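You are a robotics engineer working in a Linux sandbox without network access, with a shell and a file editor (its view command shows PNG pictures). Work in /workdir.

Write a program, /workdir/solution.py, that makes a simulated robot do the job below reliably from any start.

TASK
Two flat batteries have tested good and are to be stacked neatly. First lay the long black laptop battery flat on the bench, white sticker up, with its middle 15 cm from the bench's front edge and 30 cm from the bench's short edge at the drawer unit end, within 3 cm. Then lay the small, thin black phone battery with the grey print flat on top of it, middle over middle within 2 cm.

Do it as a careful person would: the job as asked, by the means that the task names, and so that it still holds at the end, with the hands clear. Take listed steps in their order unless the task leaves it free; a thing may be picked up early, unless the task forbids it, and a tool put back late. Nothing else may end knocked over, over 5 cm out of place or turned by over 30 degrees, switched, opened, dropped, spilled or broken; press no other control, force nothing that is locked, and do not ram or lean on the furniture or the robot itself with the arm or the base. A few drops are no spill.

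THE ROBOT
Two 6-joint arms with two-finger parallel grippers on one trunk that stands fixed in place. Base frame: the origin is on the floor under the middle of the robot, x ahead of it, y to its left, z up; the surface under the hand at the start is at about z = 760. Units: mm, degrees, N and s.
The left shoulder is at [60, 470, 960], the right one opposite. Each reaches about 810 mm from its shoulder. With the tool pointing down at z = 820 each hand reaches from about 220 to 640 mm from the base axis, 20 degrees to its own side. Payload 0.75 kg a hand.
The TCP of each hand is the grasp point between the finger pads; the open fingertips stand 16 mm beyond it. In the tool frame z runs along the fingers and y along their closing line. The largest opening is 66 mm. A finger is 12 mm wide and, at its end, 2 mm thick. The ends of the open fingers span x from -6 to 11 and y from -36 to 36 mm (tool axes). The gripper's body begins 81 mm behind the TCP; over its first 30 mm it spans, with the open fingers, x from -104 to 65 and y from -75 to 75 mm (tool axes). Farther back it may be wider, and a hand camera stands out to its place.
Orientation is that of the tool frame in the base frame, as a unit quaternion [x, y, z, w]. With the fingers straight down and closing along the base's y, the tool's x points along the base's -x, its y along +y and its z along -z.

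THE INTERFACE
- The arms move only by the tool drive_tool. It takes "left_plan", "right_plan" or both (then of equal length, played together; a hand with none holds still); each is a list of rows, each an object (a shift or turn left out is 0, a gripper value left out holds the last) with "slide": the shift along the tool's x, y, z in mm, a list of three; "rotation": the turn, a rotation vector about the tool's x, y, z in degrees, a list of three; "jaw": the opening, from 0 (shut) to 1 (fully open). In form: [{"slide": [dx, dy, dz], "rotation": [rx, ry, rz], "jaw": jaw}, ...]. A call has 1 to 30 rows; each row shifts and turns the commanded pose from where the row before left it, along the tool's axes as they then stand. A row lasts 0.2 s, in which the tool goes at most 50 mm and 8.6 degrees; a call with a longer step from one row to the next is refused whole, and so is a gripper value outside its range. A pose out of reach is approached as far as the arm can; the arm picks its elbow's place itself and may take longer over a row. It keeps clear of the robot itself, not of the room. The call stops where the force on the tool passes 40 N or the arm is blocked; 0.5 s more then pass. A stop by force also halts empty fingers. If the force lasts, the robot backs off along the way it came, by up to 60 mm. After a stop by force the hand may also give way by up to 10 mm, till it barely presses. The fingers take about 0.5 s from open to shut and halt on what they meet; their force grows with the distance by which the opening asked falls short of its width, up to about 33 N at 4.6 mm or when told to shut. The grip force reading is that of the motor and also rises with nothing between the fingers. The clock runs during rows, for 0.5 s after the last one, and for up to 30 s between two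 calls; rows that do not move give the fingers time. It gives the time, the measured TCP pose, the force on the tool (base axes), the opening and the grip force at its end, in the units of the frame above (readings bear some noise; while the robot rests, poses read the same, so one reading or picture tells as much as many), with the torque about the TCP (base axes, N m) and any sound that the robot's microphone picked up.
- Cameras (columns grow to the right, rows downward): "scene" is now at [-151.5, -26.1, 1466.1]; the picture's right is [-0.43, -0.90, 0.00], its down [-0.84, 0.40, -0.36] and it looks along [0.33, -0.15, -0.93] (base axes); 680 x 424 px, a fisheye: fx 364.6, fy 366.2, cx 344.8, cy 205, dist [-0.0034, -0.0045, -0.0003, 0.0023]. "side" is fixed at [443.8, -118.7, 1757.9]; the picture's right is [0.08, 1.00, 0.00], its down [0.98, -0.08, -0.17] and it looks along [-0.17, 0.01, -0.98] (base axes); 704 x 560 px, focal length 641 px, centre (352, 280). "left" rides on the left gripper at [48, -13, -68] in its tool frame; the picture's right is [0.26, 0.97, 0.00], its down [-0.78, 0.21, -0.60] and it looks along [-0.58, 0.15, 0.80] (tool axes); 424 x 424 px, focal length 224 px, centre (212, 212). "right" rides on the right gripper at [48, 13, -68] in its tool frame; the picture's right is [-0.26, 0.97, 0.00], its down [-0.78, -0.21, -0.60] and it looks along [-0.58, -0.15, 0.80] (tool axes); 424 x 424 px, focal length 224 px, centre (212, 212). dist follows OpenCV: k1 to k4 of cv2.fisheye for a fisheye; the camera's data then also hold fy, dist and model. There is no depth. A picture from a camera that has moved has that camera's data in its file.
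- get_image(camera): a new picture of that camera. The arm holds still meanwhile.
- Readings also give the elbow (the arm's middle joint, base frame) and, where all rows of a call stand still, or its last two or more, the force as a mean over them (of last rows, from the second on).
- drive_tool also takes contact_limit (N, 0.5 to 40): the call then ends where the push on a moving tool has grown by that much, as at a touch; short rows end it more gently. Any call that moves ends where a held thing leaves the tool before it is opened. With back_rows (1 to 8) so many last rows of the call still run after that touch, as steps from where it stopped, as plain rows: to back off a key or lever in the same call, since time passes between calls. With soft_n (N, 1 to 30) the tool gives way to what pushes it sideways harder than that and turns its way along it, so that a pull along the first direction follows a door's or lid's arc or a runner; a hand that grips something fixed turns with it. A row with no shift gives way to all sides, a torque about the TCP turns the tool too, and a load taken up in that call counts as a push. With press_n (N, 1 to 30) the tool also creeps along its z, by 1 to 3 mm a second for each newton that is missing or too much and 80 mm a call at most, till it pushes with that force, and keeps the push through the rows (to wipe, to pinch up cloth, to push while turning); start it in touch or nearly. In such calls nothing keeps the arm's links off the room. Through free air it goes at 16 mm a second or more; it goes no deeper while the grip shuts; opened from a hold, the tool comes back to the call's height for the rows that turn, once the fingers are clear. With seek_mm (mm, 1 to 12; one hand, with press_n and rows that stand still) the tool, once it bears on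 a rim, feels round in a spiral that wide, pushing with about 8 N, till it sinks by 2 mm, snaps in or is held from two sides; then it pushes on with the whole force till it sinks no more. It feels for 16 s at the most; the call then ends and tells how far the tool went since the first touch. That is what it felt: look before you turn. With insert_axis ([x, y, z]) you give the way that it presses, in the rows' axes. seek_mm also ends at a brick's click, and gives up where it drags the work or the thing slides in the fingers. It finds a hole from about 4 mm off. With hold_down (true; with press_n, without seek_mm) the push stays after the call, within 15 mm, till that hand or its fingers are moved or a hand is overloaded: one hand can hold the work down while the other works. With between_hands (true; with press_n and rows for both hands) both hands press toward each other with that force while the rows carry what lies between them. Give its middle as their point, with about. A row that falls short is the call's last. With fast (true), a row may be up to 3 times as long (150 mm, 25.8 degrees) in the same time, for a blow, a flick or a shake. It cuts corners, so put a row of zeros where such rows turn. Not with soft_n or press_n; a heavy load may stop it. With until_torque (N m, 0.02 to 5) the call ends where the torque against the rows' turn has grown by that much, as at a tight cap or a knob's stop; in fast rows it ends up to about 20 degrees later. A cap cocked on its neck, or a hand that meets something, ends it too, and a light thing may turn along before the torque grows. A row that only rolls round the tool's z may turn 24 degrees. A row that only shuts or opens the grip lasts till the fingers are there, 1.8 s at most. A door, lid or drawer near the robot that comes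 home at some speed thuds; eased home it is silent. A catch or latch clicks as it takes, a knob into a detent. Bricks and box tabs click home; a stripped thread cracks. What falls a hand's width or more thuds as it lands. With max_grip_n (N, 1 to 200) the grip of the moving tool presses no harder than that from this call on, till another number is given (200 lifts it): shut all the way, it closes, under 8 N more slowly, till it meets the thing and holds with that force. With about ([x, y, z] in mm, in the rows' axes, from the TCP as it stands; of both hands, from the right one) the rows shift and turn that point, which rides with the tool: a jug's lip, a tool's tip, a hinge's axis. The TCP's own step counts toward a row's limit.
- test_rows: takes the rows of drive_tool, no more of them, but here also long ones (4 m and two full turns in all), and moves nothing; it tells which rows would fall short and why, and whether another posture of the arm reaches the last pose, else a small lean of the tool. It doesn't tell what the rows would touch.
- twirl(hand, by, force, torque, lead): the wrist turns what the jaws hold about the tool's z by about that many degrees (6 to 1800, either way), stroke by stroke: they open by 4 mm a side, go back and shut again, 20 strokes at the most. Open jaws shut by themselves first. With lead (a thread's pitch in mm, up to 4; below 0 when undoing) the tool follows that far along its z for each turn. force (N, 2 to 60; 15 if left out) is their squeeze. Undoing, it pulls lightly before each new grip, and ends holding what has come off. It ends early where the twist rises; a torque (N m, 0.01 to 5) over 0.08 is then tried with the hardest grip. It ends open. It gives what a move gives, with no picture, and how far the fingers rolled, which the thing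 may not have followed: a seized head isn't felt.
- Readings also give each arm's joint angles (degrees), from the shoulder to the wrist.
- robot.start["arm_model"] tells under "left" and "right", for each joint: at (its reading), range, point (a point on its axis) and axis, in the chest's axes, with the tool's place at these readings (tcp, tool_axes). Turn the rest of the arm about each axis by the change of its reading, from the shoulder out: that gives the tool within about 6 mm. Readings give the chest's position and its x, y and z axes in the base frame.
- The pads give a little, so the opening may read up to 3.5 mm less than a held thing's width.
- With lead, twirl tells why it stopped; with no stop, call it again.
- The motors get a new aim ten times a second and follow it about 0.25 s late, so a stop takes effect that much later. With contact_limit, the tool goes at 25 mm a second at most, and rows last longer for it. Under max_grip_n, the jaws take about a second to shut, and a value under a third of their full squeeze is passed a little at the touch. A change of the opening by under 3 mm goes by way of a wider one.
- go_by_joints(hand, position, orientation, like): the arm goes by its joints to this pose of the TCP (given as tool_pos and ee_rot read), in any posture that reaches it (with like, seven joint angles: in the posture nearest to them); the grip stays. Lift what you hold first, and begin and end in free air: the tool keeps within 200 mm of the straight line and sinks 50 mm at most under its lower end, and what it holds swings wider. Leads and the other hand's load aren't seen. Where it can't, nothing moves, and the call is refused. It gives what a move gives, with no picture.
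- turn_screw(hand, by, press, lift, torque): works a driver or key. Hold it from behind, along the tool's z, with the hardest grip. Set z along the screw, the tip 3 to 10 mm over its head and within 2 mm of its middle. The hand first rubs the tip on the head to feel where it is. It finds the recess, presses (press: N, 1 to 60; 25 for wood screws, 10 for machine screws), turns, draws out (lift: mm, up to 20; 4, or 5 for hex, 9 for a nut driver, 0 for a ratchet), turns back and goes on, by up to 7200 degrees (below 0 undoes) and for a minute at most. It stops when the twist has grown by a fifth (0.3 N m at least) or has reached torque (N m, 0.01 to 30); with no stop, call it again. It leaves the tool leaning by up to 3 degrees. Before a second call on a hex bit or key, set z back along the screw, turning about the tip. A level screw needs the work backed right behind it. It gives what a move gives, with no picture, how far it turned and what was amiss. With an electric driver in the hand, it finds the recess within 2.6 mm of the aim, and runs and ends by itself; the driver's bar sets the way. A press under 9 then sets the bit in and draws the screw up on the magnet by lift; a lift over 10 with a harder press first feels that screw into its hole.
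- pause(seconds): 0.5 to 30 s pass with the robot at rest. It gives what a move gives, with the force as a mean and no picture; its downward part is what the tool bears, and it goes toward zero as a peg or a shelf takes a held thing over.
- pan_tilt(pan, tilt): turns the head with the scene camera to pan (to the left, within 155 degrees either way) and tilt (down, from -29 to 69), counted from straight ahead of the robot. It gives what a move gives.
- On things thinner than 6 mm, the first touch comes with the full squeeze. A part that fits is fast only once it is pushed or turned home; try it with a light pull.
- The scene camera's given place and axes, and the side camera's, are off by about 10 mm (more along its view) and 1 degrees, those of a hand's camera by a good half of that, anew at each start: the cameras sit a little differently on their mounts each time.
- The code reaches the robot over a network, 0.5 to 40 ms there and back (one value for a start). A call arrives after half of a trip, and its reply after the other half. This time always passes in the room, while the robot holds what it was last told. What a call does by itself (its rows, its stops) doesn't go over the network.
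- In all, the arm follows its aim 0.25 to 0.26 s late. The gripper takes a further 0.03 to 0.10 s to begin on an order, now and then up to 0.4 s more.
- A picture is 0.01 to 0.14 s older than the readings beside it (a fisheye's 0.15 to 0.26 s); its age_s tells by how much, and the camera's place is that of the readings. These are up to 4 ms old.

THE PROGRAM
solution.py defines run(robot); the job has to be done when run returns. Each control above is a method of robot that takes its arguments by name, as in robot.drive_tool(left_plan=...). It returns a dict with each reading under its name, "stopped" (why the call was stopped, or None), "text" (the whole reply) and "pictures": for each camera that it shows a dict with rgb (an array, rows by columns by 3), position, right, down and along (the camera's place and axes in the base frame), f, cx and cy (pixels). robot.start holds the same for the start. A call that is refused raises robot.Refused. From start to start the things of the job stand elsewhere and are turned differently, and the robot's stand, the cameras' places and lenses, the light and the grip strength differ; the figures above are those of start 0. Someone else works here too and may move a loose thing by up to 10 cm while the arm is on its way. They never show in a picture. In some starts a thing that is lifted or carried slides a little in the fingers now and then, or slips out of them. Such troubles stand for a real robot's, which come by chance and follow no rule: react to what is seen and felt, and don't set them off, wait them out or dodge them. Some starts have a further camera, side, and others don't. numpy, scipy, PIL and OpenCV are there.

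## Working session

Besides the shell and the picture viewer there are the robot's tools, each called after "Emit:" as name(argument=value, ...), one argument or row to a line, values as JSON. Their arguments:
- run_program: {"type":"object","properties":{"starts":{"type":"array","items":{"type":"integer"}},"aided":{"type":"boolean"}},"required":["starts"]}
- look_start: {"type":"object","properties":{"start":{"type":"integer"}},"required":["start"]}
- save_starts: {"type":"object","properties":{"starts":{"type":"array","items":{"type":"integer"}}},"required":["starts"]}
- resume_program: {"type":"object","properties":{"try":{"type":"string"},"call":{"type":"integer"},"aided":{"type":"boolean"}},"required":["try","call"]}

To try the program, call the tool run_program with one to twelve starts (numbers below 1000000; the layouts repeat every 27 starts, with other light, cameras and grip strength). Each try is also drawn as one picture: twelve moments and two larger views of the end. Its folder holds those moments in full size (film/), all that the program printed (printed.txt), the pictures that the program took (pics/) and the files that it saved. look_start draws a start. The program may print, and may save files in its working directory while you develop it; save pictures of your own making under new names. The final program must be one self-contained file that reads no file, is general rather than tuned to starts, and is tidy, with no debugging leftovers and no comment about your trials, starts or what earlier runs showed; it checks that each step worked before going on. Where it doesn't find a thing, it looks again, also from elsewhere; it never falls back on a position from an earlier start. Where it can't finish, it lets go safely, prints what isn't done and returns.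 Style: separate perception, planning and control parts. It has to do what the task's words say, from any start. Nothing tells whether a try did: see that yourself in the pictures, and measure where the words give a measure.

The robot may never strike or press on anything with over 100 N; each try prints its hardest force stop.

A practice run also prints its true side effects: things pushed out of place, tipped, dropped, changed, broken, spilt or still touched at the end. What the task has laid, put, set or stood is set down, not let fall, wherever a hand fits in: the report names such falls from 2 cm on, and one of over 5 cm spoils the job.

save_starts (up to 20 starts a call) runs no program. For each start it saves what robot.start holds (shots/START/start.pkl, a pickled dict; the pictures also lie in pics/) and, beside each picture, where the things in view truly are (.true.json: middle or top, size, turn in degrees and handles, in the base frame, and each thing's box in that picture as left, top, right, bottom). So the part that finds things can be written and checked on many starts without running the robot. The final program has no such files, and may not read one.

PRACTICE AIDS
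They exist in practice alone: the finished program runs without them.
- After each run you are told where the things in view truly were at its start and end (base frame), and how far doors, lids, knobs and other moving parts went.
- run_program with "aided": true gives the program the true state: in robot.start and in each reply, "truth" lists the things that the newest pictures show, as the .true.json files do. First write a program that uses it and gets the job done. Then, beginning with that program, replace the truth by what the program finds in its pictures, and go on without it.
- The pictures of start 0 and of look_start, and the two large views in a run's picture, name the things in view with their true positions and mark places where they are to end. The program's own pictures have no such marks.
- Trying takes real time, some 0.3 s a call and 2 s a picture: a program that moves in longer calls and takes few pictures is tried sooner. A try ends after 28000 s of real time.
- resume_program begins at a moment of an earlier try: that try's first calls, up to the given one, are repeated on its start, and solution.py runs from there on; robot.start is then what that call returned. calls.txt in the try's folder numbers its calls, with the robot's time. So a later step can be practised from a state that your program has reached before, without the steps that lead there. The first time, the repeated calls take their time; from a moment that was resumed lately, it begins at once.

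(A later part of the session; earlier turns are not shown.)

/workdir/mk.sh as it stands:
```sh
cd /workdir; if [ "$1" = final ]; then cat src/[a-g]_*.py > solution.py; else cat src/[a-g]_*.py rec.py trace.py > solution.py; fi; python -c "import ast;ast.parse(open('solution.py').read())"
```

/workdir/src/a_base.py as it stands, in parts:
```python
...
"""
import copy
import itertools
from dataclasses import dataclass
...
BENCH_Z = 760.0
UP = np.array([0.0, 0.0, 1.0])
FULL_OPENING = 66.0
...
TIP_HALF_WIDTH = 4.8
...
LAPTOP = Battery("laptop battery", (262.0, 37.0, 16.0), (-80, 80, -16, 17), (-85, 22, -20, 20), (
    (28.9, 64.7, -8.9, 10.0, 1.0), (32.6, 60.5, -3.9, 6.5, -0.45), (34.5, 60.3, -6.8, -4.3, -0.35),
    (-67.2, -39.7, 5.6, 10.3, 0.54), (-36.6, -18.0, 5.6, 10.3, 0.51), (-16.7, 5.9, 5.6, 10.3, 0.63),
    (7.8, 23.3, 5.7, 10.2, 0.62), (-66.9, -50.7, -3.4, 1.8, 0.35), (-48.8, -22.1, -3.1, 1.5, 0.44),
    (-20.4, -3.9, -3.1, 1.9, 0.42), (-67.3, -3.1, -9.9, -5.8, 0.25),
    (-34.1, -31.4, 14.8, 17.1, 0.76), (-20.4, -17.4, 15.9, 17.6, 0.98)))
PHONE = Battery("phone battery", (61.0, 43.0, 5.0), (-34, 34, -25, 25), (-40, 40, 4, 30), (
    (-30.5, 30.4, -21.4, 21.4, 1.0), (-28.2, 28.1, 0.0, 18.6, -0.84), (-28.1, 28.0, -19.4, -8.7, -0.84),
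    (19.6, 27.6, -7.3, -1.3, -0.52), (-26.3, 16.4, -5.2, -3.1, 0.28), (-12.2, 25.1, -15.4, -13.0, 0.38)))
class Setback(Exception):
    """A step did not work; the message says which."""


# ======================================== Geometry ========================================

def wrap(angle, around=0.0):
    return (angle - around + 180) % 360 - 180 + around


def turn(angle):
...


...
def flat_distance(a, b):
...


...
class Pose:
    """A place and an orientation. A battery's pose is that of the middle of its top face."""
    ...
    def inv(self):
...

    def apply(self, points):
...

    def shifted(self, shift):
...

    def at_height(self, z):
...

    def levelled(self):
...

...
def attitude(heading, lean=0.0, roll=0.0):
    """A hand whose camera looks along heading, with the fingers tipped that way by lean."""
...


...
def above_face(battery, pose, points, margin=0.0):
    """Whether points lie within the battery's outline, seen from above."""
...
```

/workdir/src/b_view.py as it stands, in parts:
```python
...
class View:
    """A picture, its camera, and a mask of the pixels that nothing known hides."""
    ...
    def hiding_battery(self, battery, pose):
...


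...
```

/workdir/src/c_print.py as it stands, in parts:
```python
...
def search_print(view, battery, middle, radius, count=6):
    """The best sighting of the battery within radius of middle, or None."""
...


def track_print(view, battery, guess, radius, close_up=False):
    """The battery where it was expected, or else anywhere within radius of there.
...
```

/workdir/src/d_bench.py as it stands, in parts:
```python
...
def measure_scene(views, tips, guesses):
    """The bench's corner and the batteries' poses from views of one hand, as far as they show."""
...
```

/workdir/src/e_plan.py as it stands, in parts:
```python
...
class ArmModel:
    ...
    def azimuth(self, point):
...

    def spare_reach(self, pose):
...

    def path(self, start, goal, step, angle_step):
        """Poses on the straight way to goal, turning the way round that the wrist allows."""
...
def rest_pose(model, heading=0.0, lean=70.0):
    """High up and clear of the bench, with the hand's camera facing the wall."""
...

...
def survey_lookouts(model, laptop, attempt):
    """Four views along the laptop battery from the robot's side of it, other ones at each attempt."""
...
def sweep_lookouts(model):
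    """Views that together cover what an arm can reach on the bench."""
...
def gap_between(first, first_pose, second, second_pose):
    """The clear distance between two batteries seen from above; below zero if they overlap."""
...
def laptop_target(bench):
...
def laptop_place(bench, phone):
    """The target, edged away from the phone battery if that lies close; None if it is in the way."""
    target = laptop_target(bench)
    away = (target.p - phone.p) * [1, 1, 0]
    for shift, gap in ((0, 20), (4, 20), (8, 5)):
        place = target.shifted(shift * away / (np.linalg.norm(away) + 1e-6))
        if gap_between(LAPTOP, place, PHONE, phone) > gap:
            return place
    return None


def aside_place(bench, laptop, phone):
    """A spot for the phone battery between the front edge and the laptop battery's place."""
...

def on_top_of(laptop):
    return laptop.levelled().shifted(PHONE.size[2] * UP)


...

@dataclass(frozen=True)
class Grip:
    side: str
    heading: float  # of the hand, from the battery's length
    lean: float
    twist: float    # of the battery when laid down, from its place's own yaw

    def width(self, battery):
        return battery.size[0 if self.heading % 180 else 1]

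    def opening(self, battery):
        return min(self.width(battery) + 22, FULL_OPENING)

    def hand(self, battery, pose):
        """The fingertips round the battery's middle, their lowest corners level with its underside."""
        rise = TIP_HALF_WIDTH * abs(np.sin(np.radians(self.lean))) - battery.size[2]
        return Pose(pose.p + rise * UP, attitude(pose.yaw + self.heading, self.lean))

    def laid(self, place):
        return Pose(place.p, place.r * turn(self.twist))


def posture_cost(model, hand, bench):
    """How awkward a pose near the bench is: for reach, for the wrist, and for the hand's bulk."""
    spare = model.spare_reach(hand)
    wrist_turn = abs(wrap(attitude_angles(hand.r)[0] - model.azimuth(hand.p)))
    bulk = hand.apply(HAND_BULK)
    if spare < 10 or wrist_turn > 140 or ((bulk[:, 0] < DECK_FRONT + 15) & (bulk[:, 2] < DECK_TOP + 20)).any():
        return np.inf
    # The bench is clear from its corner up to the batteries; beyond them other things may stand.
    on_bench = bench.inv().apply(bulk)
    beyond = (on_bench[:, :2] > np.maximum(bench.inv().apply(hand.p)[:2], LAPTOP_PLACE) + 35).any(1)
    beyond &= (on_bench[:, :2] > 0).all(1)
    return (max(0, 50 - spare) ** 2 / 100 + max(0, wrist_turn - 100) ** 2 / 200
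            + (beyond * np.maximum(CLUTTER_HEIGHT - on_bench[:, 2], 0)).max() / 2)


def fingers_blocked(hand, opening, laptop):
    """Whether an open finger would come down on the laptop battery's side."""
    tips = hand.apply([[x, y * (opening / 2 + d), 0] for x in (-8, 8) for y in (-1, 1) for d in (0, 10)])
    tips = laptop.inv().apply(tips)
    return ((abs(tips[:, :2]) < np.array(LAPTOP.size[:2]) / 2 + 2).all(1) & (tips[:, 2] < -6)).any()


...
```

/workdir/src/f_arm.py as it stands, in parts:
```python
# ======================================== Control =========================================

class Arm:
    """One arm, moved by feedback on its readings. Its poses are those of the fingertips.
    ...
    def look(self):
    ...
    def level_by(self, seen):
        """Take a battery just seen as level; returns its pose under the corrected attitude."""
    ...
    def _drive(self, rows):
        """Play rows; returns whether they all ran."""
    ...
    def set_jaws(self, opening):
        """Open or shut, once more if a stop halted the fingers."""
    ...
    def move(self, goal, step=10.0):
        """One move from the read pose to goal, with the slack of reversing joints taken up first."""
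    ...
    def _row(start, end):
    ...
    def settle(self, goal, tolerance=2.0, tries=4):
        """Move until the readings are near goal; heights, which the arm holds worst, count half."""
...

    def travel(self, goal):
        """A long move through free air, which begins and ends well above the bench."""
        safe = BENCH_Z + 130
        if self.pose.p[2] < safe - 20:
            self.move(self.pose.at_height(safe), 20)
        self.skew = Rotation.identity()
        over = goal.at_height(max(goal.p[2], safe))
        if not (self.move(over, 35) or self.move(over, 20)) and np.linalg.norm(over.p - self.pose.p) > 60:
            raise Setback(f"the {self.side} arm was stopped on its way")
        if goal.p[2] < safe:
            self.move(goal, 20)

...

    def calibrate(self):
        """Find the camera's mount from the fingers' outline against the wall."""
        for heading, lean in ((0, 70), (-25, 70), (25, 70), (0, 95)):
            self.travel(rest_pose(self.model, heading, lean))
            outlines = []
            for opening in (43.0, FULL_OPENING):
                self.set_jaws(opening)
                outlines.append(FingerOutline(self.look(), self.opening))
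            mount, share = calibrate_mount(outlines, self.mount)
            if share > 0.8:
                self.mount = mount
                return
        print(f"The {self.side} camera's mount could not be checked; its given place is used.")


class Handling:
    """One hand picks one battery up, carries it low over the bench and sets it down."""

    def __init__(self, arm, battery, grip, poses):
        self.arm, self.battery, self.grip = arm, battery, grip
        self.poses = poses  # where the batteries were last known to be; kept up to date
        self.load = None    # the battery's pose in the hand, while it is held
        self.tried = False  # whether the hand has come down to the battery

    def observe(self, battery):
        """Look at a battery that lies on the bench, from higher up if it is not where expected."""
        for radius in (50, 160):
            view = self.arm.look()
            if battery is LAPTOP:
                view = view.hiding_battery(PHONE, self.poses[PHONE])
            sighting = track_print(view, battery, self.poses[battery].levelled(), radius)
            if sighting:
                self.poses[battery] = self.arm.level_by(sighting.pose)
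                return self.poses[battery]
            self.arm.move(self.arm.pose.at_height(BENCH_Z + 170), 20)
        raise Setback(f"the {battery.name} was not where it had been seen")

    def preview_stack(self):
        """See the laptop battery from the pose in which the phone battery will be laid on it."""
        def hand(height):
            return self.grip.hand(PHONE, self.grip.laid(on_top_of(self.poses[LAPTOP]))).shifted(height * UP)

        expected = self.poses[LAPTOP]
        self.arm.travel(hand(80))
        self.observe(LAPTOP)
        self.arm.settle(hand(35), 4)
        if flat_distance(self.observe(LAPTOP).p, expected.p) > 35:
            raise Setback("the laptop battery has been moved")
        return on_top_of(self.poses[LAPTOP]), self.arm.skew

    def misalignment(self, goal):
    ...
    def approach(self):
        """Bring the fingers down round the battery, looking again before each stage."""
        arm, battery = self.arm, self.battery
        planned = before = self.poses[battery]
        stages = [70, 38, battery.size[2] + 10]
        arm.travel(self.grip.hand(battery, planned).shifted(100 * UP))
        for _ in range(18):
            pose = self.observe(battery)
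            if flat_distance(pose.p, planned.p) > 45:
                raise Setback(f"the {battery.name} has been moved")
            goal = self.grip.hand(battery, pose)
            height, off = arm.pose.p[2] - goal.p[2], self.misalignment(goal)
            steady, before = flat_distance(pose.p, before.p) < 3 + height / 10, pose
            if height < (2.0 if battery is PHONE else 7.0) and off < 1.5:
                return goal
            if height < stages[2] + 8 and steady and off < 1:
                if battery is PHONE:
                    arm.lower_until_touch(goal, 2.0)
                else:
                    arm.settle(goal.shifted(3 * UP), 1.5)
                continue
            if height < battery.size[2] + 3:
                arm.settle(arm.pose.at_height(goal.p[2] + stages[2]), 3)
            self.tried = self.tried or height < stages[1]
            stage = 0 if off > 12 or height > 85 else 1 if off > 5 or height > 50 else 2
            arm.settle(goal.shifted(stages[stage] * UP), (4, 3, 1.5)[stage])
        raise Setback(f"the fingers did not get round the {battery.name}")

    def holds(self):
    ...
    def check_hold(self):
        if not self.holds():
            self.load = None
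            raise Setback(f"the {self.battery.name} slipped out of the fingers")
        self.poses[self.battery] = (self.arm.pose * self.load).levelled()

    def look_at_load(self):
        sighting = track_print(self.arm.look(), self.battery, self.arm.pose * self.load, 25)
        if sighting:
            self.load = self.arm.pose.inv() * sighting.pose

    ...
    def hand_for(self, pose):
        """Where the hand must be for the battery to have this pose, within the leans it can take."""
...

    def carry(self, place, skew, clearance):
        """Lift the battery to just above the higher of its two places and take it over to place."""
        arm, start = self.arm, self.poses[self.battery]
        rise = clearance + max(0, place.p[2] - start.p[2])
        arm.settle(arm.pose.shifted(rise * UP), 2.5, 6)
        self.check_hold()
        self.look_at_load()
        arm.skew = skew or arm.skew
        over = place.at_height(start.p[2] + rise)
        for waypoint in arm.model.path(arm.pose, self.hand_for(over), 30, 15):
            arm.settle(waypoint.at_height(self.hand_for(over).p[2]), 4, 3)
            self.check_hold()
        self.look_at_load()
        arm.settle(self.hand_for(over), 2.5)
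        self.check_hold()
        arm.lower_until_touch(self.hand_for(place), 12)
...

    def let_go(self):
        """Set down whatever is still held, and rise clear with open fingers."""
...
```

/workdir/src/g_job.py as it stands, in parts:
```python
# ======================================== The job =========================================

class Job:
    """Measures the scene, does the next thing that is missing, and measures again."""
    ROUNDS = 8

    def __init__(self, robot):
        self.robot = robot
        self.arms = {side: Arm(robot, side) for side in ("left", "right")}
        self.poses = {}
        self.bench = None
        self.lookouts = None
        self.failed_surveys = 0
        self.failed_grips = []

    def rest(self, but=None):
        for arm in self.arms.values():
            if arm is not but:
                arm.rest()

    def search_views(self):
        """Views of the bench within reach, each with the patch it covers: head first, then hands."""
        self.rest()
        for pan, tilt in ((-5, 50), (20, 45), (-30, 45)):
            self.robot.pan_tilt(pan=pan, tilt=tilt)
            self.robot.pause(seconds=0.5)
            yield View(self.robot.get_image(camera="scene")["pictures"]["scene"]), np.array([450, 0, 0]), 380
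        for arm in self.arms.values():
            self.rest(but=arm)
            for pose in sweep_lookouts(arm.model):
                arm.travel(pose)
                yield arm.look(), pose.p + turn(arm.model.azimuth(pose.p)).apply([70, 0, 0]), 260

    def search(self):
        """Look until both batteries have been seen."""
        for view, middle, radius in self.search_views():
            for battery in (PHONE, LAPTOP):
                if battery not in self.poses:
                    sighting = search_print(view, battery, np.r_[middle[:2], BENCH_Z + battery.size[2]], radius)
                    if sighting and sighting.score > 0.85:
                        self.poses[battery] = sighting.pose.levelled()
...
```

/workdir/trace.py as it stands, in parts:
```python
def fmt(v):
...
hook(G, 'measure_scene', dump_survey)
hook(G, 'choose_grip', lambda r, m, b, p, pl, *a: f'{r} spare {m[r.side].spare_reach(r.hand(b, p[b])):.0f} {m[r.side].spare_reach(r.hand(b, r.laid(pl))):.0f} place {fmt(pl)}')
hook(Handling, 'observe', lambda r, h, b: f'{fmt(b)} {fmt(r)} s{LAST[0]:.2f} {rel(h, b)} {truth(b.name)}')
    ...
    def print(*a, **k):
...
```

```bash
cd /workdir; python - <<'E'
p='src/e_plan.py'; s=open(p).read()
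def rep(a,b):
    global s
    assert s.count(a)==1,(s.count(a),a)
    s=s.replace(a,b)
rep("((0, 20), (4, 20), (8, 5))","((0, 20), (4, 20), (8, 12))")
rep('''def on_top_of(laptop):
    return laptop.levelled().shifted(PHONE.size[2] * UP)
''','''def parted_place(laptop, phone):
    """The laptop battery drawn straight away from a phone battery that lies against it."""
    offset = laptop.inv().apply(phone.p)
    axis = np.argmax(abs(offset[:2]) - np.array(LAPTOP.size[:2]) / 2)
    return laptop.shifted(laptop.r.apply(np.eye(3)[axis] * np.copysign(45, -offset[axis])))


def on_top_of(laptop):
    return laptop.levelled().shifted(PHONE.size[2] * UP)


def stacking_route(model, grip, laptop, phone):
    """The phone battery's way onto the laptop battery, over whose edge it passes squarely."""
    place = grip.laid(on_top_of(laptop))
    beside = place.shifted(laptop.r.apply([0, np.copysign(55, laptop.inv().apply(phone.p)[1]), 0]))
    if above_face(LAPTOP, laptop, phone.p) or model.spare_reach(grip.hand(PHONE, beside)) < 10:
        return [place]
    return [beside, place]
''')
a=s.index('@dataclass(frozen=True)\nclass Grip'); b=s.index('def posture_cost')
s=s[:a]+'''@dataclass(frozen=True)
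class Grip:
    side: str
    heading: float  # of the hand, from the battery's length
    lean: float
    twist: float    # of the battery when laid down, from its place's own yaw
    back: float     # how far the fingers stand back from the battery's middle

    def width(self, battery):
        return battery.size[0 if self.heading % 180 else 1]

    def opening(self, battery):
        return min(self.width(battery) + 22, FULL_OPENING)

    def hand(self, battery, pose):
        """The fingertips round the battery, their lowest corners level with its underside."""
        heading = pose.yaw + self.heading
        rise = TIP_HALF_WIDTH * abs(np.sin(np.radians(self.lean))) - battery.size[2]
        return Pose(pose.p + turn(heading).apply([-self.back, 0, rise]), attitude(heading, self.lean))

    def laid(self, place):
        return Pose(place.p, place.r * turn(self.twist))


'''+s[b:]
a=s.index('def fingers_blocked'); b=s.index('# ======================================== Control')
s=s[:a]+'''def fingers_blocked(hand, opening, other, pose):
    """Whether an open finger would come down on the other battery, which lies at pose."""
    tips = hand.apply([[x, y * (opening / 2 + d), 0] for x in (-8, 8) for y in (-1, 1) for d in (0, 8)])
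    return (above_face(other, pose, tips, 2 if other is LAPTOP else 12) & (tips[:, 2] < pose.p[2] - 2)).any()


def choose_grip(models, battery, poses, place, bench, failures):
    """The easiest grip with which one hand can both pick the battery up and lay it at place; or None."""
    other = LAPTOP if battery is PHONE else PHONE

    def cost(grip):
        pick, lay = grip.hand(battery, poses[battery]), grip.hand(battery, grip.laid(place))
        if fingers_blocked(pick, grip.opening(battery), other, poses[other]):
            return np.inf
        return (sum(posture_cost(models[grip.side], hand, bench) for hand in (pick, lay))
                + (grip.lean - 12) ** 2 / 100 + grip.back / 2 + 2 * bool(grip.twist % 180)
                + 8 * (grip.opening(battery) - grip.width(battery) < 10)
                + abs(wrap(poses[battery].yaw - place.yaw - grip.twist)) / (180 if battery is PHONE else 10)
                + 4 * max(0, failures.count((battery, grip.side, grip.width(battery))) - 2))

    ways, backs = ((0, 90, 180, 270), (0,)) if battery is PHONE else ((0, 180), (0, 60, 85, 110))
    best = min(itertools.starmap(Grip, itertools.product(models, ways, range(0, 39, 2), ways, backs)), key=cost)
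    return best if np.isfinite(cost(best)) else None


'''+s[b:]
open(p,'w').write(s)

p='src/f_arm.py'; s=open(p).read()
a=s.index('    def travel('); b=s.index('    def calibrate(')
s=s[:a]+'''    def glide(self, goal, step):
        """A move through free air. The joints' friction may stop it; then it goes on more slowly."""
        ran = any(self.move(goal, step / slower) for slower in (1, 2, 3))
        if not ran and np.linalg.norm(goal.p - self.pose.p) > 40:
            raise Setback(f"the {self.side} arm was stopped on its way")

    def travel(self, goal):
        """A long move, which keeps well above the bench between its ends."""
        safe = BENCH_Z + 130
        if self.pose.p[2] < safe - 20:
            self.glide(self.pose.at_height(safe), 20)
        self.skew = Rotation.identity()
        self.glide(goal.at_height(max(goal.p[2], safe)), 35)
        if goal.p[2] < safe:
            self.glide(goal, 20)

    def rest(self):
        if np.linalg.norm(rest_pose(self.model).p - self.pose.p) > 50:
            self.travel(rest_pose(self.model))

    def presses_down(self):
        """Whether the hand is pushed up by more than the joints' friction can explain."""
        return self.reading[self.side + "_force"][2] > 10

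    def lower_until_touch(self, goal, overshoot):
        """Sink toward goal in short steps until the hand bears lightly or is overshoot below it."""
        stalls = 0
        for _ in range(25):
            z = self.pose.p[2]
            if z < goal.p[2] - overshoot or stalls >= (2 if z < goal.p[2] + 7 else 4):
                break
            if not self.move(goal.at_height(z - np.clip((z - goal.p[2]) / 2, 3, 8))) or self.presses_down():
                break
            stalls = stalls + 1 if z - self.pose.p[2] < 1.0 else 0
        for _ in range(4):
            if self.presses_down():
                self._drive([self._row(self.pose, self.pose.shifted(1.5 * UP)), {}])

'''+s[b:]
a=s.index('class Handling:'); b=s.index('    def preview_stack(')
s=s[:a]+'''class Handling:
    """One hand picks one battery up, carries it low over the bench and sets it down."""

    def __init__(self, arm, battery, grip, poses):
        self.arm, self.battery, self.grip = arm, battery, grip
        self.poses = poses  # where the batteries were last known to be; kept up to date
        self.load = None    # the battery's pose in the hand, while it is held
        self.slipped = False

    def observe(self, battery):
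        """Look at a battery that lies near where it is expected."""
        view = self.arm.look()
        if battery is LAPTOP:
            view = view.hiding_battery(PHONE, self.poses[PHONE])
        sighting = track_print(view, battery, self.poses[battery].levelled(), 50, close_up=True)
        if not sighting:
            raise Setback(f"the {battery.name} was not where it had been seen")
        self.poses[battery] = self.arm.level_by(sighting.pose)
        return self.poses[battery]

'''+s[b:]
rep('''        return on_top_of(self.poses[LAPTOP]), self.arm.skew
''','''        return self.arm.skew
''')
rep('''        """See the laptop battery from the pose in which the phone battery will be laid on it."""''','''        """See the laptop battery from where the phone battery will be laid; returns the skew there."""''')
rep('''            self.tried = self.tried or height < stages[1]
''','')
rep('''        if not self.holds():
            self.load = None
            raise Setback(f"the {self.battery.name} slipped out of the fingers")
        self.poses[self.battery] = (self.arm.pose * self.load).levelled()
''','''        self.poses[self.battery] = (self.arm.pose * self.load).levelled()
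        if not self.holds():
            self.slipped = True
            raise Setback(f"the {self.battery.name} slipped out of the fingers")
''')
rep("self.arm.pose * self.load, 25)","self.arm.pose * self.load, 25, close_up=True)")
a=s.index('    def carry('); b=s.index('        self.look_at_load()\n        arm.settle(self.hand_for(over)')
s=s[:a]+'''    def carry(self, route, clearance, skew=None):
        """Lift the battery just clear of both ends of its route, take it along and set it down."""
        arm, start, place = self.arm, self.poses[self.battery], route[-1]
        rise = clearance + max(0, place.p[2] - start.p[2])
        arm.settle(arm.pose.shifted(rise * UP), 2.5, 6)
        self.check_hold()
        self.look_at_load()
        arm.skew = skew or arm.skew
        for station in route:
            over = self.hand_for(station.at_height(start.p[2] + rise))
            for waypoint in arm.model.path(arm.pose, over, 30, 15):
                arm.settle(waypoint.at_height(over.p[2]), 4, 3)
                self.check_hold()
'''+s[b:]
rep("arm.settle(self.hand_for(over), 2.5)","arm.settle(self.hand_for(place.at_height(start.p[2] + rise)), 2.5)")
open(p,'w').write(s)

open('src/g_job.py','w').write('''# ======================================== The job =========================================

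class Job:
    """Measures the scene, does the next thing that is missing, and measures again."""
    ROUNDS = 16

    def __init__(self, robot):
        self.robot = robot
        self.arms = {side: Arm(robot, side) for side in ("left", "right")}
        self.poses = {}  # where the batteries were last known to be
        self.bench = None
        self.lookouts = None
        self.search_order = [self.head_views, self.hand_views]
        self.failed_surveys = 0
        self.failed_grips = []
        self.phone_fell = False

    def rest(self, but=None):
        for arm in self.arms.values():
            if arm is not but:
                arm.rest()

    # ---- Looking ----

    def head_views(self):
        """Views of the bench, each with the middle and the radius of the patch that it covers."""
        self.rest()
        for pan, tilt in ((-5, 50), (20, 45), (-30, 45)):
            self.robot.pan_tilt(pan=pan, tilt=tilt)
            self.robot.pause(seconds=0.5)
            yield View(self.robot.get_image(camera="scene")["pictures"]["scene"]), (450, 0), 380

    def hand_views(self):
        for arm in self.arms.values():
            self.rest(but=arm)
            for pose in sweep_lookouts(arm.model):
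                arm.travel(pose)
                yield arm.look(), (pose.p + turn(arm.model.azimuth(pose.p)).apply([70, 0, 0]))[:2], 260

    def search(self, *batteries):
        """Look round until these batteries have been seen; each search begins elsewhere than the last."""
        missing = list(batteries)
        views = itertools.chain(*(source() for source in self.search_order))
        self.search_order.reverse()
        for view, middle, radius in views:
            for battery in list(missing):
                sighting = search_print(view, battery, np.r_[middle, BENCH_Z + battery.size[2]], radius)
                if sighting:
                    self.poses[battery] = sighting.pose.levelled()
                    view = view.hiding_battery(battery, sighting.pose)
                    missing.remove(battery)
            if not missing:
                return
        raise Setback(f"the {' and the '.join(battery.name for battery in missing)} could not be found")

    def survey(self):
        """Measure the bench's corner and both batteries with the right hand's camera."""
        if len(self.poses) < 2:
            self.search(PHONE, LAPTOP)
        arm = self.arms["right"]
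        self.rest(but=arm)
        self.lookouts = self.lookouts or survey_lookouts(arm.model, self.poses[LAPTOP], self.failed_surveys)
        views, tips = [], []
        for pose in self.lookouts:
            arm.travel(pose)
            views.append(arm.look())
            tips.append(arm.pose.p)
        bench, seen = measure_scene(views, tips, self.poses)
        self.poses.update(seen)
        if bench is None or PHONE not in seen:
            self.lookouts = None
            self.failed_surveys += 1
        if LAPTOP not in seen and self.failed_surveys > 1:
            self.search(LAPTOP)
        if bench is None:
            raise Setback("the laptop battery and the bench's edges were not all seen")
        self.bench = bench
        if PHONE not in seen:
            self.account_for_phone()

    def account_for_phone(self):
        """A phone battery that the survey missed lies far off, or leans too steeply to be read."""
        if self.phone_fell and self.gap() < 4:
            self.poses[PHONE] = self.poses[PHONE].at_height(BENCH_Z + PHONE.size[2])
            return
        self.search(PHONE)
        if self.gap() < 30:
            raise Setback("the phone battery was not seen well enough to be measured")

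    # ---- Judging ----

    def gap(self):
        return gap_between(LAPTOP, self.poses[LAPTOP], PHONE, self.poses[PHONE])

    def phone_on_top(self):
        return self.gap() < 0 and self.poses[PHONE].p[2] > self.poses[LAPTOP].p[2]

    def stacked(self):
        return self.phone_on_top() and flat_distance(self.poses[PHONE].p, self.poses[LAPTOP].p) < 11

    def laptop_in_place(self):
        miss = flat_distance(self.poses[LAPTOP].p, laptop_target(self.bench).p)
        return miss < (21 if self.phone_on_top() else 16)

    # ---- Acting ----

    def transfer(self, battery, place, clearance=15):
        """Take a battery to place, or onto the laptop battery if place is None; False if no grip serves."""
        laptop, surveyed = self.poses[LAPTOP], self.poses[battery]
        models = {side: arm.model for side, arm in self.arms.items()}
        grip = choose_grip(models, battery, self.poses, place or on_top_of(laptop), self.bench, self.failed_grips)
        if grip is None:
            return False
        arm = self.arms[grip.side]
        self.rest(but=arm)
        handling = Handling(arm, battery, grip, self.poses)
        try:
            if place is None:
                skew = handling.preview_stack()
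                handling.pick()
                handling.carry(stacking_route(arm.model, grip, self.poses[LAPTOP], self.poses[PHONE]), clearance, skew)
            else:
                handling.pick()
                # The readings are off by about as much at the place as they were at the pick.
                offset = self.poses[battery].p - surveyed.p
                place = place.shifted(offset if np.linalg.norm(offset) < 20 else offset * UP)
                handling.carry([grip.laid(place)], 4 if grip.back else clearance)
        except Setback:
            self.failed_grips.append((battery, grip.side, grip.width(battery)))
            raise
        finally:
            if battery is PHONE:
                self.phone_fell = handling.slipped
            handling.let_go()
        return True

    def part_batteries(self):
        return self.transfer(LAPTOP, parted_place(self.poses[LAPTOP], self.poses[PHONE]), clearance=4)

    def next_step(self):
        """Do the first thing that is missing, after clearing what is in its way."""
        laptop, phone = self.poses[LAPTOP], self.poses[PHONE]
        place = laptop_place(self.bench, phone)
        if self.gap() < 4 and not self.phone_on_top():
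            done = self.part_batteries()
        elif self.laptop_in_place():
            done = self.transfer(PHONE, None)
        elif place is None or self.gap() < 15:
            done = self.transfer(PHONE, aside_place(self.bench, laptop, phone))
        else:
            done = self.transfer(LAPTOP, place)
        if not done and not (4 <= self.gap() < 25 and self.part_batteries()):
            raise Setback("no hand can grip the next battery and also reach its place")

    def attempt(self, step):
        """Run a step; a setback is told and ends that step only. Returns whether it ran through."""
        try:
            step()
        except (Setback, self.robot.Refused) as setback:
            print(f"Setback: {setback}.")
            return False
        return True

    def report(self, measured):
        if not measured:
            print("Not done, or not confirmed: the batteries and the bench could not be measured.")
        elif not self.laptop_in_place():
            print("Not done: the laptop battery is not at its place, so the stack is not made there.")
        elif not self.stacked():
            print("Not done: the laptop battery is at its place, but the phone battery is not on its middle.")
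        else:
            front, side, _ = self.bench.inv().apply(self.poses[LAPTOP].p)
            off = flat_distance(self.poses[PHONE].p, self.poses[LAPTOP].p)
            print(f"Done: the laptop battery lies {front:.0f} mm from the front edge and {side:.0f} mm "
                  f"from the short edge, with the phone battery {off:.0f} mm off its middle.")

    def run(self):
        for arm in self.arms.values():
            self.attempt(arm.calibrate)
        for rounds_left in reversed(range(self.ROUNDS)):
            measured = self.attempt(self.survey)
            if measured and self.laptop_in_place() and self.stacked():
                break
            if measured and rounds_left:
                self.attempt(self.next_step)
        for arm in self.arms.values():
            self.attempt(arm.rest)
        self.report(measured)


def run(robot):
    Job(robot).run()
''')
p='trace.py'; s=open(p).read()
rep("""place {fmt(pl)}')""","""place {fmt(pl)}' if r else 'None')""")
open(p,'w').write(s)
E
sh mk.sh; sed -n 150,260p src/f_arm.py
```

```text
    def observe(self, battery):
        """Look at a battery that lies on the bench, from higher up if it is not where expected."""
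        for radius in (50, 160):
            view = self.arm.look()
            if battery is LAPTOP:
                view = view.hiding_battery(PHONE, self.poses[PHONE])
            sighting = track_print(view, battery, self.poses[battery].levelled(), radius)
            if sighting:
                self.poses[battery] = self.arm.level_by(sighting.pose)
                return self.poses[battery]
            self.arm.move(self.arm.pose.at_height(BENCH_Z + 170), 20)
        raise Setback(f"the {battery.name} was not where it had been seen")

    def preview_stack(self):
        """See the laptop battery from the pose in which the phone battery will be laid on it."""
        def hand(height):
            return self.grip.hand(PHONE, self.grip.laid(on_top_of(self.poses[LAPTOP]))).shifted(height * UP)

        expected = self.poses[LAPTOP]
        self.arm.travel(hand(80))
        self.observe(LAPTOP)
        self.arm.settle(hand(35), 4)
        if flat_distance(self.observe(LAPTOP).p, expected.p) > 35:
            raise Setback("the laptop battery has been moved")
        return on_top_of(self.poses[LAPTOP]), self.arm.skew

    def misalignment(self, goal):
        """How far the hand is off its line of descent; under 1 the fingers will pass the battery."""
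        heading, _, roll = attitude_angles(self.arm.pose.r)
        along, across, _ = turn(-heading).apply(self.arm.pose.p - goal.p)
        play = (self.grip.opening(self.battery) - self.grip.width(self.battery)) / 2
        twist = wrap(heading - attitude_angles(goal.r)[0])
        return max(abs(across) / min(0.7 * play, 4), abs(along) / 7, abs(twist) / 4, abs(roll) / 3)

    def approach(self):
        """Bring the fingers down round the battery, looking again before each stage."""
        arm, battery = self.arm, self.battery
        planned = before = self.poses[battery]
        stages = [70, 38, battery.size[2] + 10]
        arm.travel(self.grip.hand(battery, planned).shifted(100 * UP))
        for _ in range(18):
            pose = self.observe(battery)
            if flat_distance(pose.p, planned.p) > 45:
                raise Setback(f"the {battery.name} has been moved")
            goal = self.grip.hand(battery, pose)
            height, off = arm.pose.p[2] - goal.p[2], self.misalignment(goal)
            steady, before = flat_distance(pose.p, before.p) < 3 + height / 10, pose
            if height < (2.0 if battery is PHONE else 7.0) and off < 1.5:
                return goal
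            if height < stages[2] + 8 and steady and off < 1:
                if battery is PHONE:
                    arm.lower_until_touch(goal, 2.0)
                else:
                    arm.settle(goal.shifted(3 * UP), 1.5)
                continue
            if height < battery.size[2] + 3:
                arm.settle(arm.pose.at_height(goal.p[2] + stages[2]), 3)
            self.tried = self.tried or height < stages[1]
            stage = 0 if off > 12 or height > 85 else 1 if off > 5 or height > 50 else 2
            arm.settle(goal.shifted(stages[stage] * UP), (4, 3, 1.5)[stage])
        raise Setback(f"the fingers did not get round the {battery.name}")

    def holds(self):
        return abs(self.arm.opening - self.grip.width(self.battery)) < 5

    def check_hold(self):
        if not self.holds():
            self.load = None
            raise Setback(f"the {self.battery.name} slipped out of the fingers")
        self.poses[self.battery] = (self.arm.pose * self.load).levelled()

    def look_at_load(self):
        sighting = track_print(self.arm.look(), self.battery, self.arm.pose * self.load, 25)
        if sighting:
            self.load = self.arm.pose.inv() * sighting.pose

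    def pick(self):
        self.arm.set_jaws(self.grip.opening(self.battery))
        self.approach()
        load = self.arm.pose.inv() * self.poses[self.battery]
        self.load = Pose(load.p * [1, 0, 1], load.r)
        self.arm.set_jaws(0)
        if not self.holds():
            raise Setback(f"the fingers did not close on the {self.battery.name}")

    def hand_for(self, pose):
        """Where the hand must be for the battery to have this pose, within the leans it can take."""
        heading, lean, roll = attitude_angles((pose * self.load.inv()).r)
        rotation = attitude(heading, np.clip(lean, -10, 40), np.clip(roll, -8, 8))
        return Pose(pose.p - rotation.apply(self.load.p), rotation)

    def carry(self, place, skew, clearance):
        """Lift the battery to just above the higher of its two places and take it over to place."""
        arm, start = self.arm, self.poses[self.battery]
        rise = clearance + max(0, place.p[2] - start.p[2])
        arm.settle(arm.pose.shifted(rise * UP), 2.5, 6)
        self.check_hold()
        self.look_at_load()
        arm.skew = skew or arm.skew
        over = place.at_height(start.p[2] + rise)
        for waypoint in arm.model.path(arm.pose, self.hand_for(over), 30, 15):
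            arm.settle(waypoint.at_height(self.hand_for(over).p[2]), 4, 3)
            self.check_hold()
        self.look_at_load()
        arm.settle(self.hand_for(over), 2.5)
        self.check_hold()
        arm.lower_until_touch(self.hand_for(place), 12)
        self.check_hold()
        self.load = None
        arm.set_jaws(self.grip.opening(self.battery))Traceback (most recent call last):
  File "<stdin>", line 54, in <module>
ValueError: substring not found
```

```bash
cd /workdir; python - <<'E'
p='src/e_plan.py'; s=open(p).read()
def rep(a,b):
    global s
    assert s.count(a)==1,(s.count(a),a)
    s=s.replace(a,b)
rep("((0, 20), (4, 20), (8, 5))","((0, 20), (4, 20), (8, 12))")
rep('''def on_top_of(laptop):
    return laptop.levelled().shifted(PHONE.size[2] * UP)
''','''def against_edge(laptop, phone):
    """The phone battery leaning on the part of the laptop battery that is nearest to it."""
    half = np.array(LAPTOP.size) / 2
    edge = laptop.apply(np.clip(laptop.inv().apply(phone.p), -half, half))
    return Pose(edge, phone.r).at_height(BENCH_Z + PHONE.size[2])


def parted_place(laptop, phone):
    """The laptop battery drawn straight away from a phone battery that lies against it."""
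    offset = laptop.inv().apply(phone.p)
    axis = np.argmax(abs(offset[:2]) - np.array(LAPTOP.size[:2]) / 2)
    return laptop.shifted(laptop.r.apply(np.eye(3)[axis] * np.copysign(45, -offset[axis])))


def on_top_of(laptop):
    return laptop.levelled().shifted(PHONE.size[2] * UP)


def stacking_route(model, grip, laptop, phone):
    """The phone battery's way onto the laptop battery, over whose edge it passes squarely."""
    place = grip.laid(on_top_of(laptop))
    beside = place.shifted(laptop.r.apply([0, np.copysign(55, laptop.inv().apply(phone.p)[1]), 0]))
    if above_face(LAPTOP, laptop, phone.p) or model.spare_reach(grip.hand(PHONE, beside)) < 10:
        return [place]
    return [beside, place]
''')
a=s.index('@dataclass(frozen=True)\nclass Grip'); b=s.index('def posture_cost')
s=s[:a]+'''@dataclass(frozen=True)
class Grip:
    side: str
    heading: float  # of the hand, from the battery's length
    lean: float
    twist: float    # of the battery when laid down, from its place's own yaw
    back: float     # how far the fingers stand back from the battery's middle

    def width(self, battery):
        return battery.size[0 if self.heading % 180 else 1]

    def opening(self, battery):
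        return min(self.width(battery) + 22, FULL_OPENING)

    def hand(self, battery, pose):
        """The fingertips round the battery, their lowest corners level with its underside."""
        heading = pose.yaw + self.heading
        rise = TIP_HALF_WIDTH * abs(np.sin(np.radians(self.lean))) - battery.size[2]
        return Pose(pose.p + turn(heading).apply([-self.back, 0, rise]), attitude(heading, self.lean))

    def laid(self, place):
        return Pose(place.p, place.r * turn(self.twist))


'''+s[b:]
a=s.index('def fingers_blocked')
s=s[:a]+'''def fingers_blocked(hand, opening, other, pose):
    """Whether an open finger would come down on the other battery, which lies at pose."""
    tips = hand.apply([[x, y * (opening / 2 + d), 0] for x in (-8, 8) for y in (-1, 1) for d in (0, 8)])
    over = above_face(other, pose, tips, 1 if other is LAPTOP else 12)
    return (over & (tips[:, 2] < pose.p[2] - other.size[2] / 2)).any() or (other is PHONE and over.any())


def choose_grip(models, battery, poses, place, bench, failures):
    """The easiest grip with which one hand can both pick the battery up and lay it at place."""
    other = LAPTOP if battery is PHONE else PHONE

    def cost(grip):
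        pick, lay = grip.hand(battery, poses[battery]), grip.hand(battery, grip.laid(place))
        if fingers_blocked(pick, grip.opening(battery), other, poses[other]):
            return np.inf
        swing = abs(wrap(poses[battery].yaw - place.yaw - grip.twist))
        return (sum(posture_cost(models[grip.side], hand, bench) for hand in (pick, lay))
                + (grip.lean - 12) ** 2 / 100 + grip.back / 2 + swing / (180 if battery is PHONE else 10)
                + 8 * (grip.opening(battery) - grip.width(battery) < 10) + 2 * bool(grip.twist % 180)
                + 4 * max(0, failures.count((battery, grip.side, grip.width(battery))) - 2))

    ways, backs = ((0, 90, 180, 270), (0,)) if battery is PHONE else ((0, 180), (0, 60, 85, 110))
    grips = itertools.starmap(Grip, itertools.product(models, ways, range(0, 39, 2), ways, backs))
    best = min(grips, key=cost)
    if np.isinf(cost(best)):
        raise NoGrip(f"no hand can grip the {battery.name} and also reach its place")
    return best


'''
s=s.replace('''    over = above_face(other, pose, tips, 1 if other is LAPTOP else 12)
    return (over & (tips[:, 2] < pose.p[2] - other.size[2] / 2)).any() or (other is PHONE and over.any())
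''','''    return hand.p[2] < pose.p[2] - 2 and above_face(other, pose, tips, 1 if other is LAPTOP else 12).any()
''')
open(p,'w').write(s)

p='src/a_base.py'; s=open(p).read()
rep('''    """A step did not work; the message says which."""
''','''    """A step did not work; the message says which."""


class NoGrip(Setback):
    """A battery cannot be gripped as it lies."""
''')
rep("import copy\n","import contextlib\nimport copy\n")
open(p,'w').write(s)

p='src/f_arm.py'; s=open(p).read()
a=s.index('    def travel('); b=s.index('    def calibrate(')
s=s[:a]+'''    def glide(self, goal, step):
        """A move through free air. The joints' friction may stop it; then it goes on more slowly."""
        ran = any(self.move(goal, step / slower) for slower in (1, 2, 3))
        if not ran and np.linalg.norm(goal.p - self.pose.p) > 40:
            raise Setback(f"the {self.side} arm was stopped on its way")

    def travel(self, goal):
        """A long move, which keeps well above the bench between its ends."""
        safe = BENCH_Z + 130
        if self.pose.p[2] < safe - 20:
            self.glide(self.pose.at_height(safe), 20)
        self.skew = Rotation.identity()
        self.glide(goal.at_height(max(goal.p[2], safe)), 35)
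        if goal.p[2] < safe:
            self.glide(goal, 20)

    def rest(self):
        if np.linalg.norm(rest_pose(self.model).p - self.pose.p) > 50:
            self.travel(rest_pose(self.model))

    def presses_down(self):
        """Whether the hand is pushed up by more than the joints' friction can explain."""
        return self.reading[self.side + "_force"][2] > 10

    def lower_until_touch(self, goal, overshoot):
        """Sink toward goal in short steps until the hand bears lightly or is overshoot below it."""
        stalls = 0
        for _ in range(25):
            z = self.pose.p[2]
            if z < goal.p[2] - overshoot or stalls >= (2 if z < goal.p[2] + 7 else 4):
                break
            step = np.clip((z - goal.p[2]) / 2, 3, 8)
            if not self.move(goal.at_height(z - step)) or self.presses_down():
                break
            stalls = stalls + 1 if z - self.pose.p[2] < 1.0 else 0
        for _ in range(4):
            if self.presses_down():
                self._drive([self._row(self.pose, self.pose.shifted(1.5 * UP)), {}])

'''+s[b:]
a=s.index('class Handling:'); b=s.index('    def preview_stack(')
s=s[:a]+'''class Handling:
    """One hand picks one battery up, carries it low over the bench and sets it down."""

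    def __init__(self, arm, battery, grip, poses):
        self.arm, self.battery, self.grip = arm, battery, grip
        self.poses = poses  # where the batteries were last known to be; kept up to date
        self.load = None    # the battery's pose in the hand, from the pick until it is set down

    def observe(self, battery):
        """Look at a battery that should lie near where it was last known to be."""
        view = self.arm.look()
        if battery is LAPTOP:
            view = view.hiding_battery(PHONE, self.poses[PHONE])
        sighting = track_print(view, battery, self.poses[battery].levelled(), 50, close_up=True)
        if not sighting:
            raise Setback(f"the {battery.name} was not where it had been seen")
        self.poses[battery] = self.arm.level_by(sighting.pose)
        return self.poses[battery]

'''+s[b:]
rep('''        return on_top_of(self.poses[LAPTOP]), self.arm.skew
''','''        return self.arm.skew
''')
rep('''        """See the laptop battery from the pose in which the phone battery will be laid on it."""''','''        """See the laptop battery as the hand will stand to lay the other on it; returns the skew there."""''')
rep('''            self.tried = self.tried or height < stages[1]
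''','')
rep('''        if not self.holds():
            self.load = None
            raise Setback(f"the {self.battery.name} slipped out of the fingers")
        self.poses[self.battery] = (self.arm.pose * self.load).levelled()
''','''        self.poses[self.battery] = (self.arm.pose * self.load).levelled()
        if not self.holds():
            raise Setback(f"the {self.battery.name} slipped out of the fingers")
''')
rep("self.arm.pose * self.load, 25)","self.arm.pose * self.load, 25, close_up=True)")
a=s.index('    def carry(')
s=s[:a]+'''    def carry(self, route, clearance, skew=None):
        """Lift the battery just clear of both ends of its route, take it along and set it down."""
        arm, start, place = self.arm, self.poses[self.battery], route[-1]
        height = max(start.p[2], place.p[2]) + clearance
        arm.settle(arm.pose.shifted((height - start.p[2]) * UP), 2.5, 6)
        self.check_hold()
        self.look_at_load()
        arm.skew = skew or arm.skew
        for station in route:
            over = self.hand_for(station.at_height(height))
            for waypoint in arm.model.path(arm.pose, over, 30, 15):
                arm.settle(waypoint.at_height(over.p[2]), 4, 3)
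                self.check_hold()
        self.look_at_load()
        arm.settle(self.hand_for(place.at_height(height)), 2.5)
        self.check_hold()
        arm.lower_until_touch(self.hand_for(place), 12)
        self.check_hold()
        self.load = None
        arm.set_jaws(self.grip.opening(self.battery))

    def let_go(self):
        """Set down whatever is still held, and rise clear with open fingers."""
        arm = self.arm
        if self.load is not None:
            arm.set_jaws(0)
            if arm.opening > 3:
                arm.lower_until_touch(arm.pose.at_height(BENCH_Z + 5), 15)
                arm.set_jaws(min(arm.opening + 22, FULL_OPENING))
        if arm.pose.p[2] < BENCH_Z + 60:
            arm.settle(arm.pose.shifted(45 * UP), 8, 3)
        arm.set_jaws(FULL_OPENING)


'''
open(p,'w').write(s)

open('src/g_job.py','w').write('''# ======================================== The job =========================================

class Job:
    """Measures the scene, does the next thing that is missing, and measures again."""
    ROUNDS = 16
    LIFT, DRAG = 15.0, 4.0  # how high a battery is carried, and how high when it cannot be balanced

    def __init__(self, robot):
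        self.robot = robot
        self.arms = {side: Arm(robot, side) for side in ("left", "right")}
        self.poses = {}  # where the batteries were last known to be
        self.bench = None
        self.lookouts = None
        self.search_order = [self.head_views, self.hand_views]
        self.failed_surveys = 0
        self.failed_grips = []
        self.phone_fell = False

    def rest(self, but=None):
        for arm in self.arms.values():
            if arm is not but:
                arm.rest()

    # ---- Looking ----

    def head_views(self):
        """Views of the bench, each with the middle and the radius of the patch that it covers."""
        self.rest()
        for pan, tilt in ((-5, 50), (20, 45), (-30, 45)):
            self.robot.pan_tilt(pan=pan, tilt=tilt)
            self.robot.pause(seconds=0.5)
            yield View(self.robot.get_image(camera="scene")["pictures"]["scene"]), (450, 0), 380

    def hand_views(self):
        for arm in self.arms.values():
            self.rest(but=arm)
            for pose in sweep_lookouts(arm.model):
                arm.travel(pose)
                yield arm.look(), (pose.p + turn(arm.model.azimuth(pose.p)).apply([70, 0, 0]))[:2], 260

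    def search(self, *batteries):
        """Look round until these batteries have been seen, with the head and the hands first in turn."""
        missing = list(batteries)
        views = itertools.chain(*(source() for source in self.search_order))
        self.search_order.reverse()
        for view, middle, radius in views:
            for battery in list(missing):
                sighting = search_print(view, battery, np.r_[middle, BENCH_Z + battery.size[2]], radius)
                if sighting:
                    self.poses[battery] = sighting.pose.levelled()
                    view = view.hiding_battery(battery, sighting.pose)
                    missing.remove(battery)
            if not missing:
                return
        raise Setback(f"the {' and the '.join(battery.name for battery in missing)} could not be found")

    def survey(self):
        """Measure the bench's corner and both batteries with the right hand's camera."""
        if len(self.poses) < 2:
            self.search(PHONE, LAPTOP)
        arm = self.arms["right"]
        self.rest(but=arm)
        self.lookouts = self.lookouts or survey_lookouts(arm.model, self.poses[LAPTOP], self.failed_surveys)
        views, tips = [], []
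        for pose in self.lookouts:
            arm.travel(pose)
            views.append(arm.look())
            tips.append(arm.pose.p)
        bench, seen = measure_scene(views, tips, self.poses)
        self.poses.update(seen)
        if bench is None or PHONE not in seen:
            self.lookouts = None
            self.failed_surveys += 1
        if LAPTOP not in seen:
            self.search(LAPTOP)
        if bench is None:
            raise Setback("the laptop battery and the bench's edges were not all seen")
        self.bench = bench
        if PHONE not in seen:
            self.account_for_phone()

    def account_for_phone(self):
        """A phone battery that the survey missed lies far off, or leans too steeply to be read."""
        if self.phone_fell and self.gap() < 20:
            self.poses[PHONE] = against_edge(self.poses[LAPTOP], self.poses[PHONE])
            return
        self.search(PHONE)
        if self.gap() < 30:
            raise Setback("the phone battery was not seen well enough to be measured")

    # ---- Judging ----

    def gap(self):
        return gap_between(LAPTOP, self.poses[LAPTOP], PHONE, self.poses[PHONE])

    def phone_on_top(self):
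        return self.gap() < 0 and self.poses[PHONE].p[2] > self.poses[LAPTOP].p[2]

    def stacked(self):
        return self.phone_on_top() and flat_distance(self.poses[PHONE].p, self.poses[LAPTOP].p) < 11

    def laptop_in_place(self):
        miss = flat_distance(self.poses[LAPTOP].p, laptop_target(self.bench).p)
        return miss < (21 if self.phone_on_top() else 16)

    def report(self, measured):
        if not measured:
            print("Not done, or not confirmed: the batteries and the bench could not be measured.")
        elif not self.laptop_in_place():
            print("Not done: the laptop battery is not at its place, so the stack is not made there.")
        elif not self.stacked():
            print("Not done: the laptop battery is at its place, but the phone battery is not on its middle.")
        else:
            front, side, _ = self.bench.inv().apply(self.poses[LAPTOP].p)
            off = flat_distance(self.poses[PHONE].p, self.poses[LAPTOP].p)
            print(f"Done: the laptop battery lies {front:.0f} mm from the front edge and {side:.0f} mm "
                  f"from the short edge, with the phone battery {off:.0f} mm off its middle.")

    # ---- Acting ----

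    @contextlib.contextmanager
    def handling(self, battery, place):
        """A hand that can take the battery to place. Whatever happens, it ends empty and clear."""
        models = {side: arm.model for side, arm in self.arms.items()}
        grip = choose_grip(models, battery, self.poses, place, self.bench, self.failed_grips)
        self.rest(but=self.arms[grip.side])
        hand = Handling(self.arms[grip.side], battery, grip, self.poses)
        try:
            yield hand
        except Setback:
            self.failed_grips.append((battery, grip.side, grip.width(battery)))
            raise
        finally:
            if battery is PHONE:
                self.phone_fell = hand.load is not None
            hand.let_go()

    def transfer(self, battery, place, clearance=LIFT):
        surveyed = self.poses[battery]
        with self.handling(battery, place) as hand:
            hand.pick()
            # The readings are off by about as much at the place as they were at the pick.
            offset = self.poses[battery].p - surveyed.p
            place = place.shifted(offset if np.linalg.norm(offset) < 20 else offset * UP)
            hand.carry([hand.grip.laid(place)], self.DRAG if hand.grip.back else clearance)

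    def stack(self):
        with self.handling(PHONE, on_top_of(self.poses[LAPTOP])) as hand:
            skew = hand.preview_stack()
            hand.pick()
            route = stacking_route(hand.arm.model, hand.grip, self.poses[LAPTOP], self.poses[PHONE])
            hand.carry(route, self.LIFT, skew)

    def part_batteries(self):
        self.transfer(LAPTOP, parted_place(self.poses[LAPTOP], self.poses[PHONE]), self.DRAG)

    def next_step(self):
        """Do the first thing that is missing, or clear what is in its way."""
        laptop, phone = self.poses[LAPTOP], self.poses[PHONE]
        place = laptop_place(self.bench, phone)
        if self.gap() < 4 and not self.phone_on_top():
            return self.part_batteries()
        try:
            if self.laptop_in_place():
                self.stack()
            elif place is None or self.gap() < 15:
                self.transfer(PHONE, aside_place(self.bench, laptop, phone))
            else:
                self.transfer(LAPTOP, place)
        except NoGrip:
            if not 0 < self.gap() < 25:
                raise
            self.part_batteries()

    def attempt(self, step):
        """Run a step; a setback is told and ends that step only. Returns whether it ran through."""
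        try:
            step()
        except (Setback, self.robot.Refused) as setback:
            print(f"Setback: {setback}.")
            return False
        return True

    def run(self):
        for arm in self.arms.values():
            self.attempt(arm.calibrate)
        for rounds_left in reversed(range(self.ROUNDS)):
            measured = self.attempt(self.survey)
            if measured and self.laptop_in_place() and self.stacked():
                break
            if measured and rounds_left:
                self.attempt(self.next_step)
        for arm in self.arms.values():
            self.attempt(arm.rest)
        self.report(measured)


def run(robot):
    Job(robot).run()
''')
E
sh mk.sh; python -m pyflakes solution.py 2>/dev/null | head; grep -n "def fingers_blocked" -A6 src/e_plan.py
```

```text
184:def fingers_blocked(hand, opening, other, pose):
185-    """Whether an open finger would come down on the other battery, which lies at pose."""
186-    tips = hand.apply([[x, y * (opening / 2 + d), 0] for x in (-8, 8) for y in (-1, 1) for d in (0, 8)])
187-    return hand.p[2] < pose.p[2] - 2 and above_face(other, pose, tips, 1 if other is LAPTOP else 12).any()
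188-
189-
190-def choose_grip(models, battery, poses, place, bench, failures):
```

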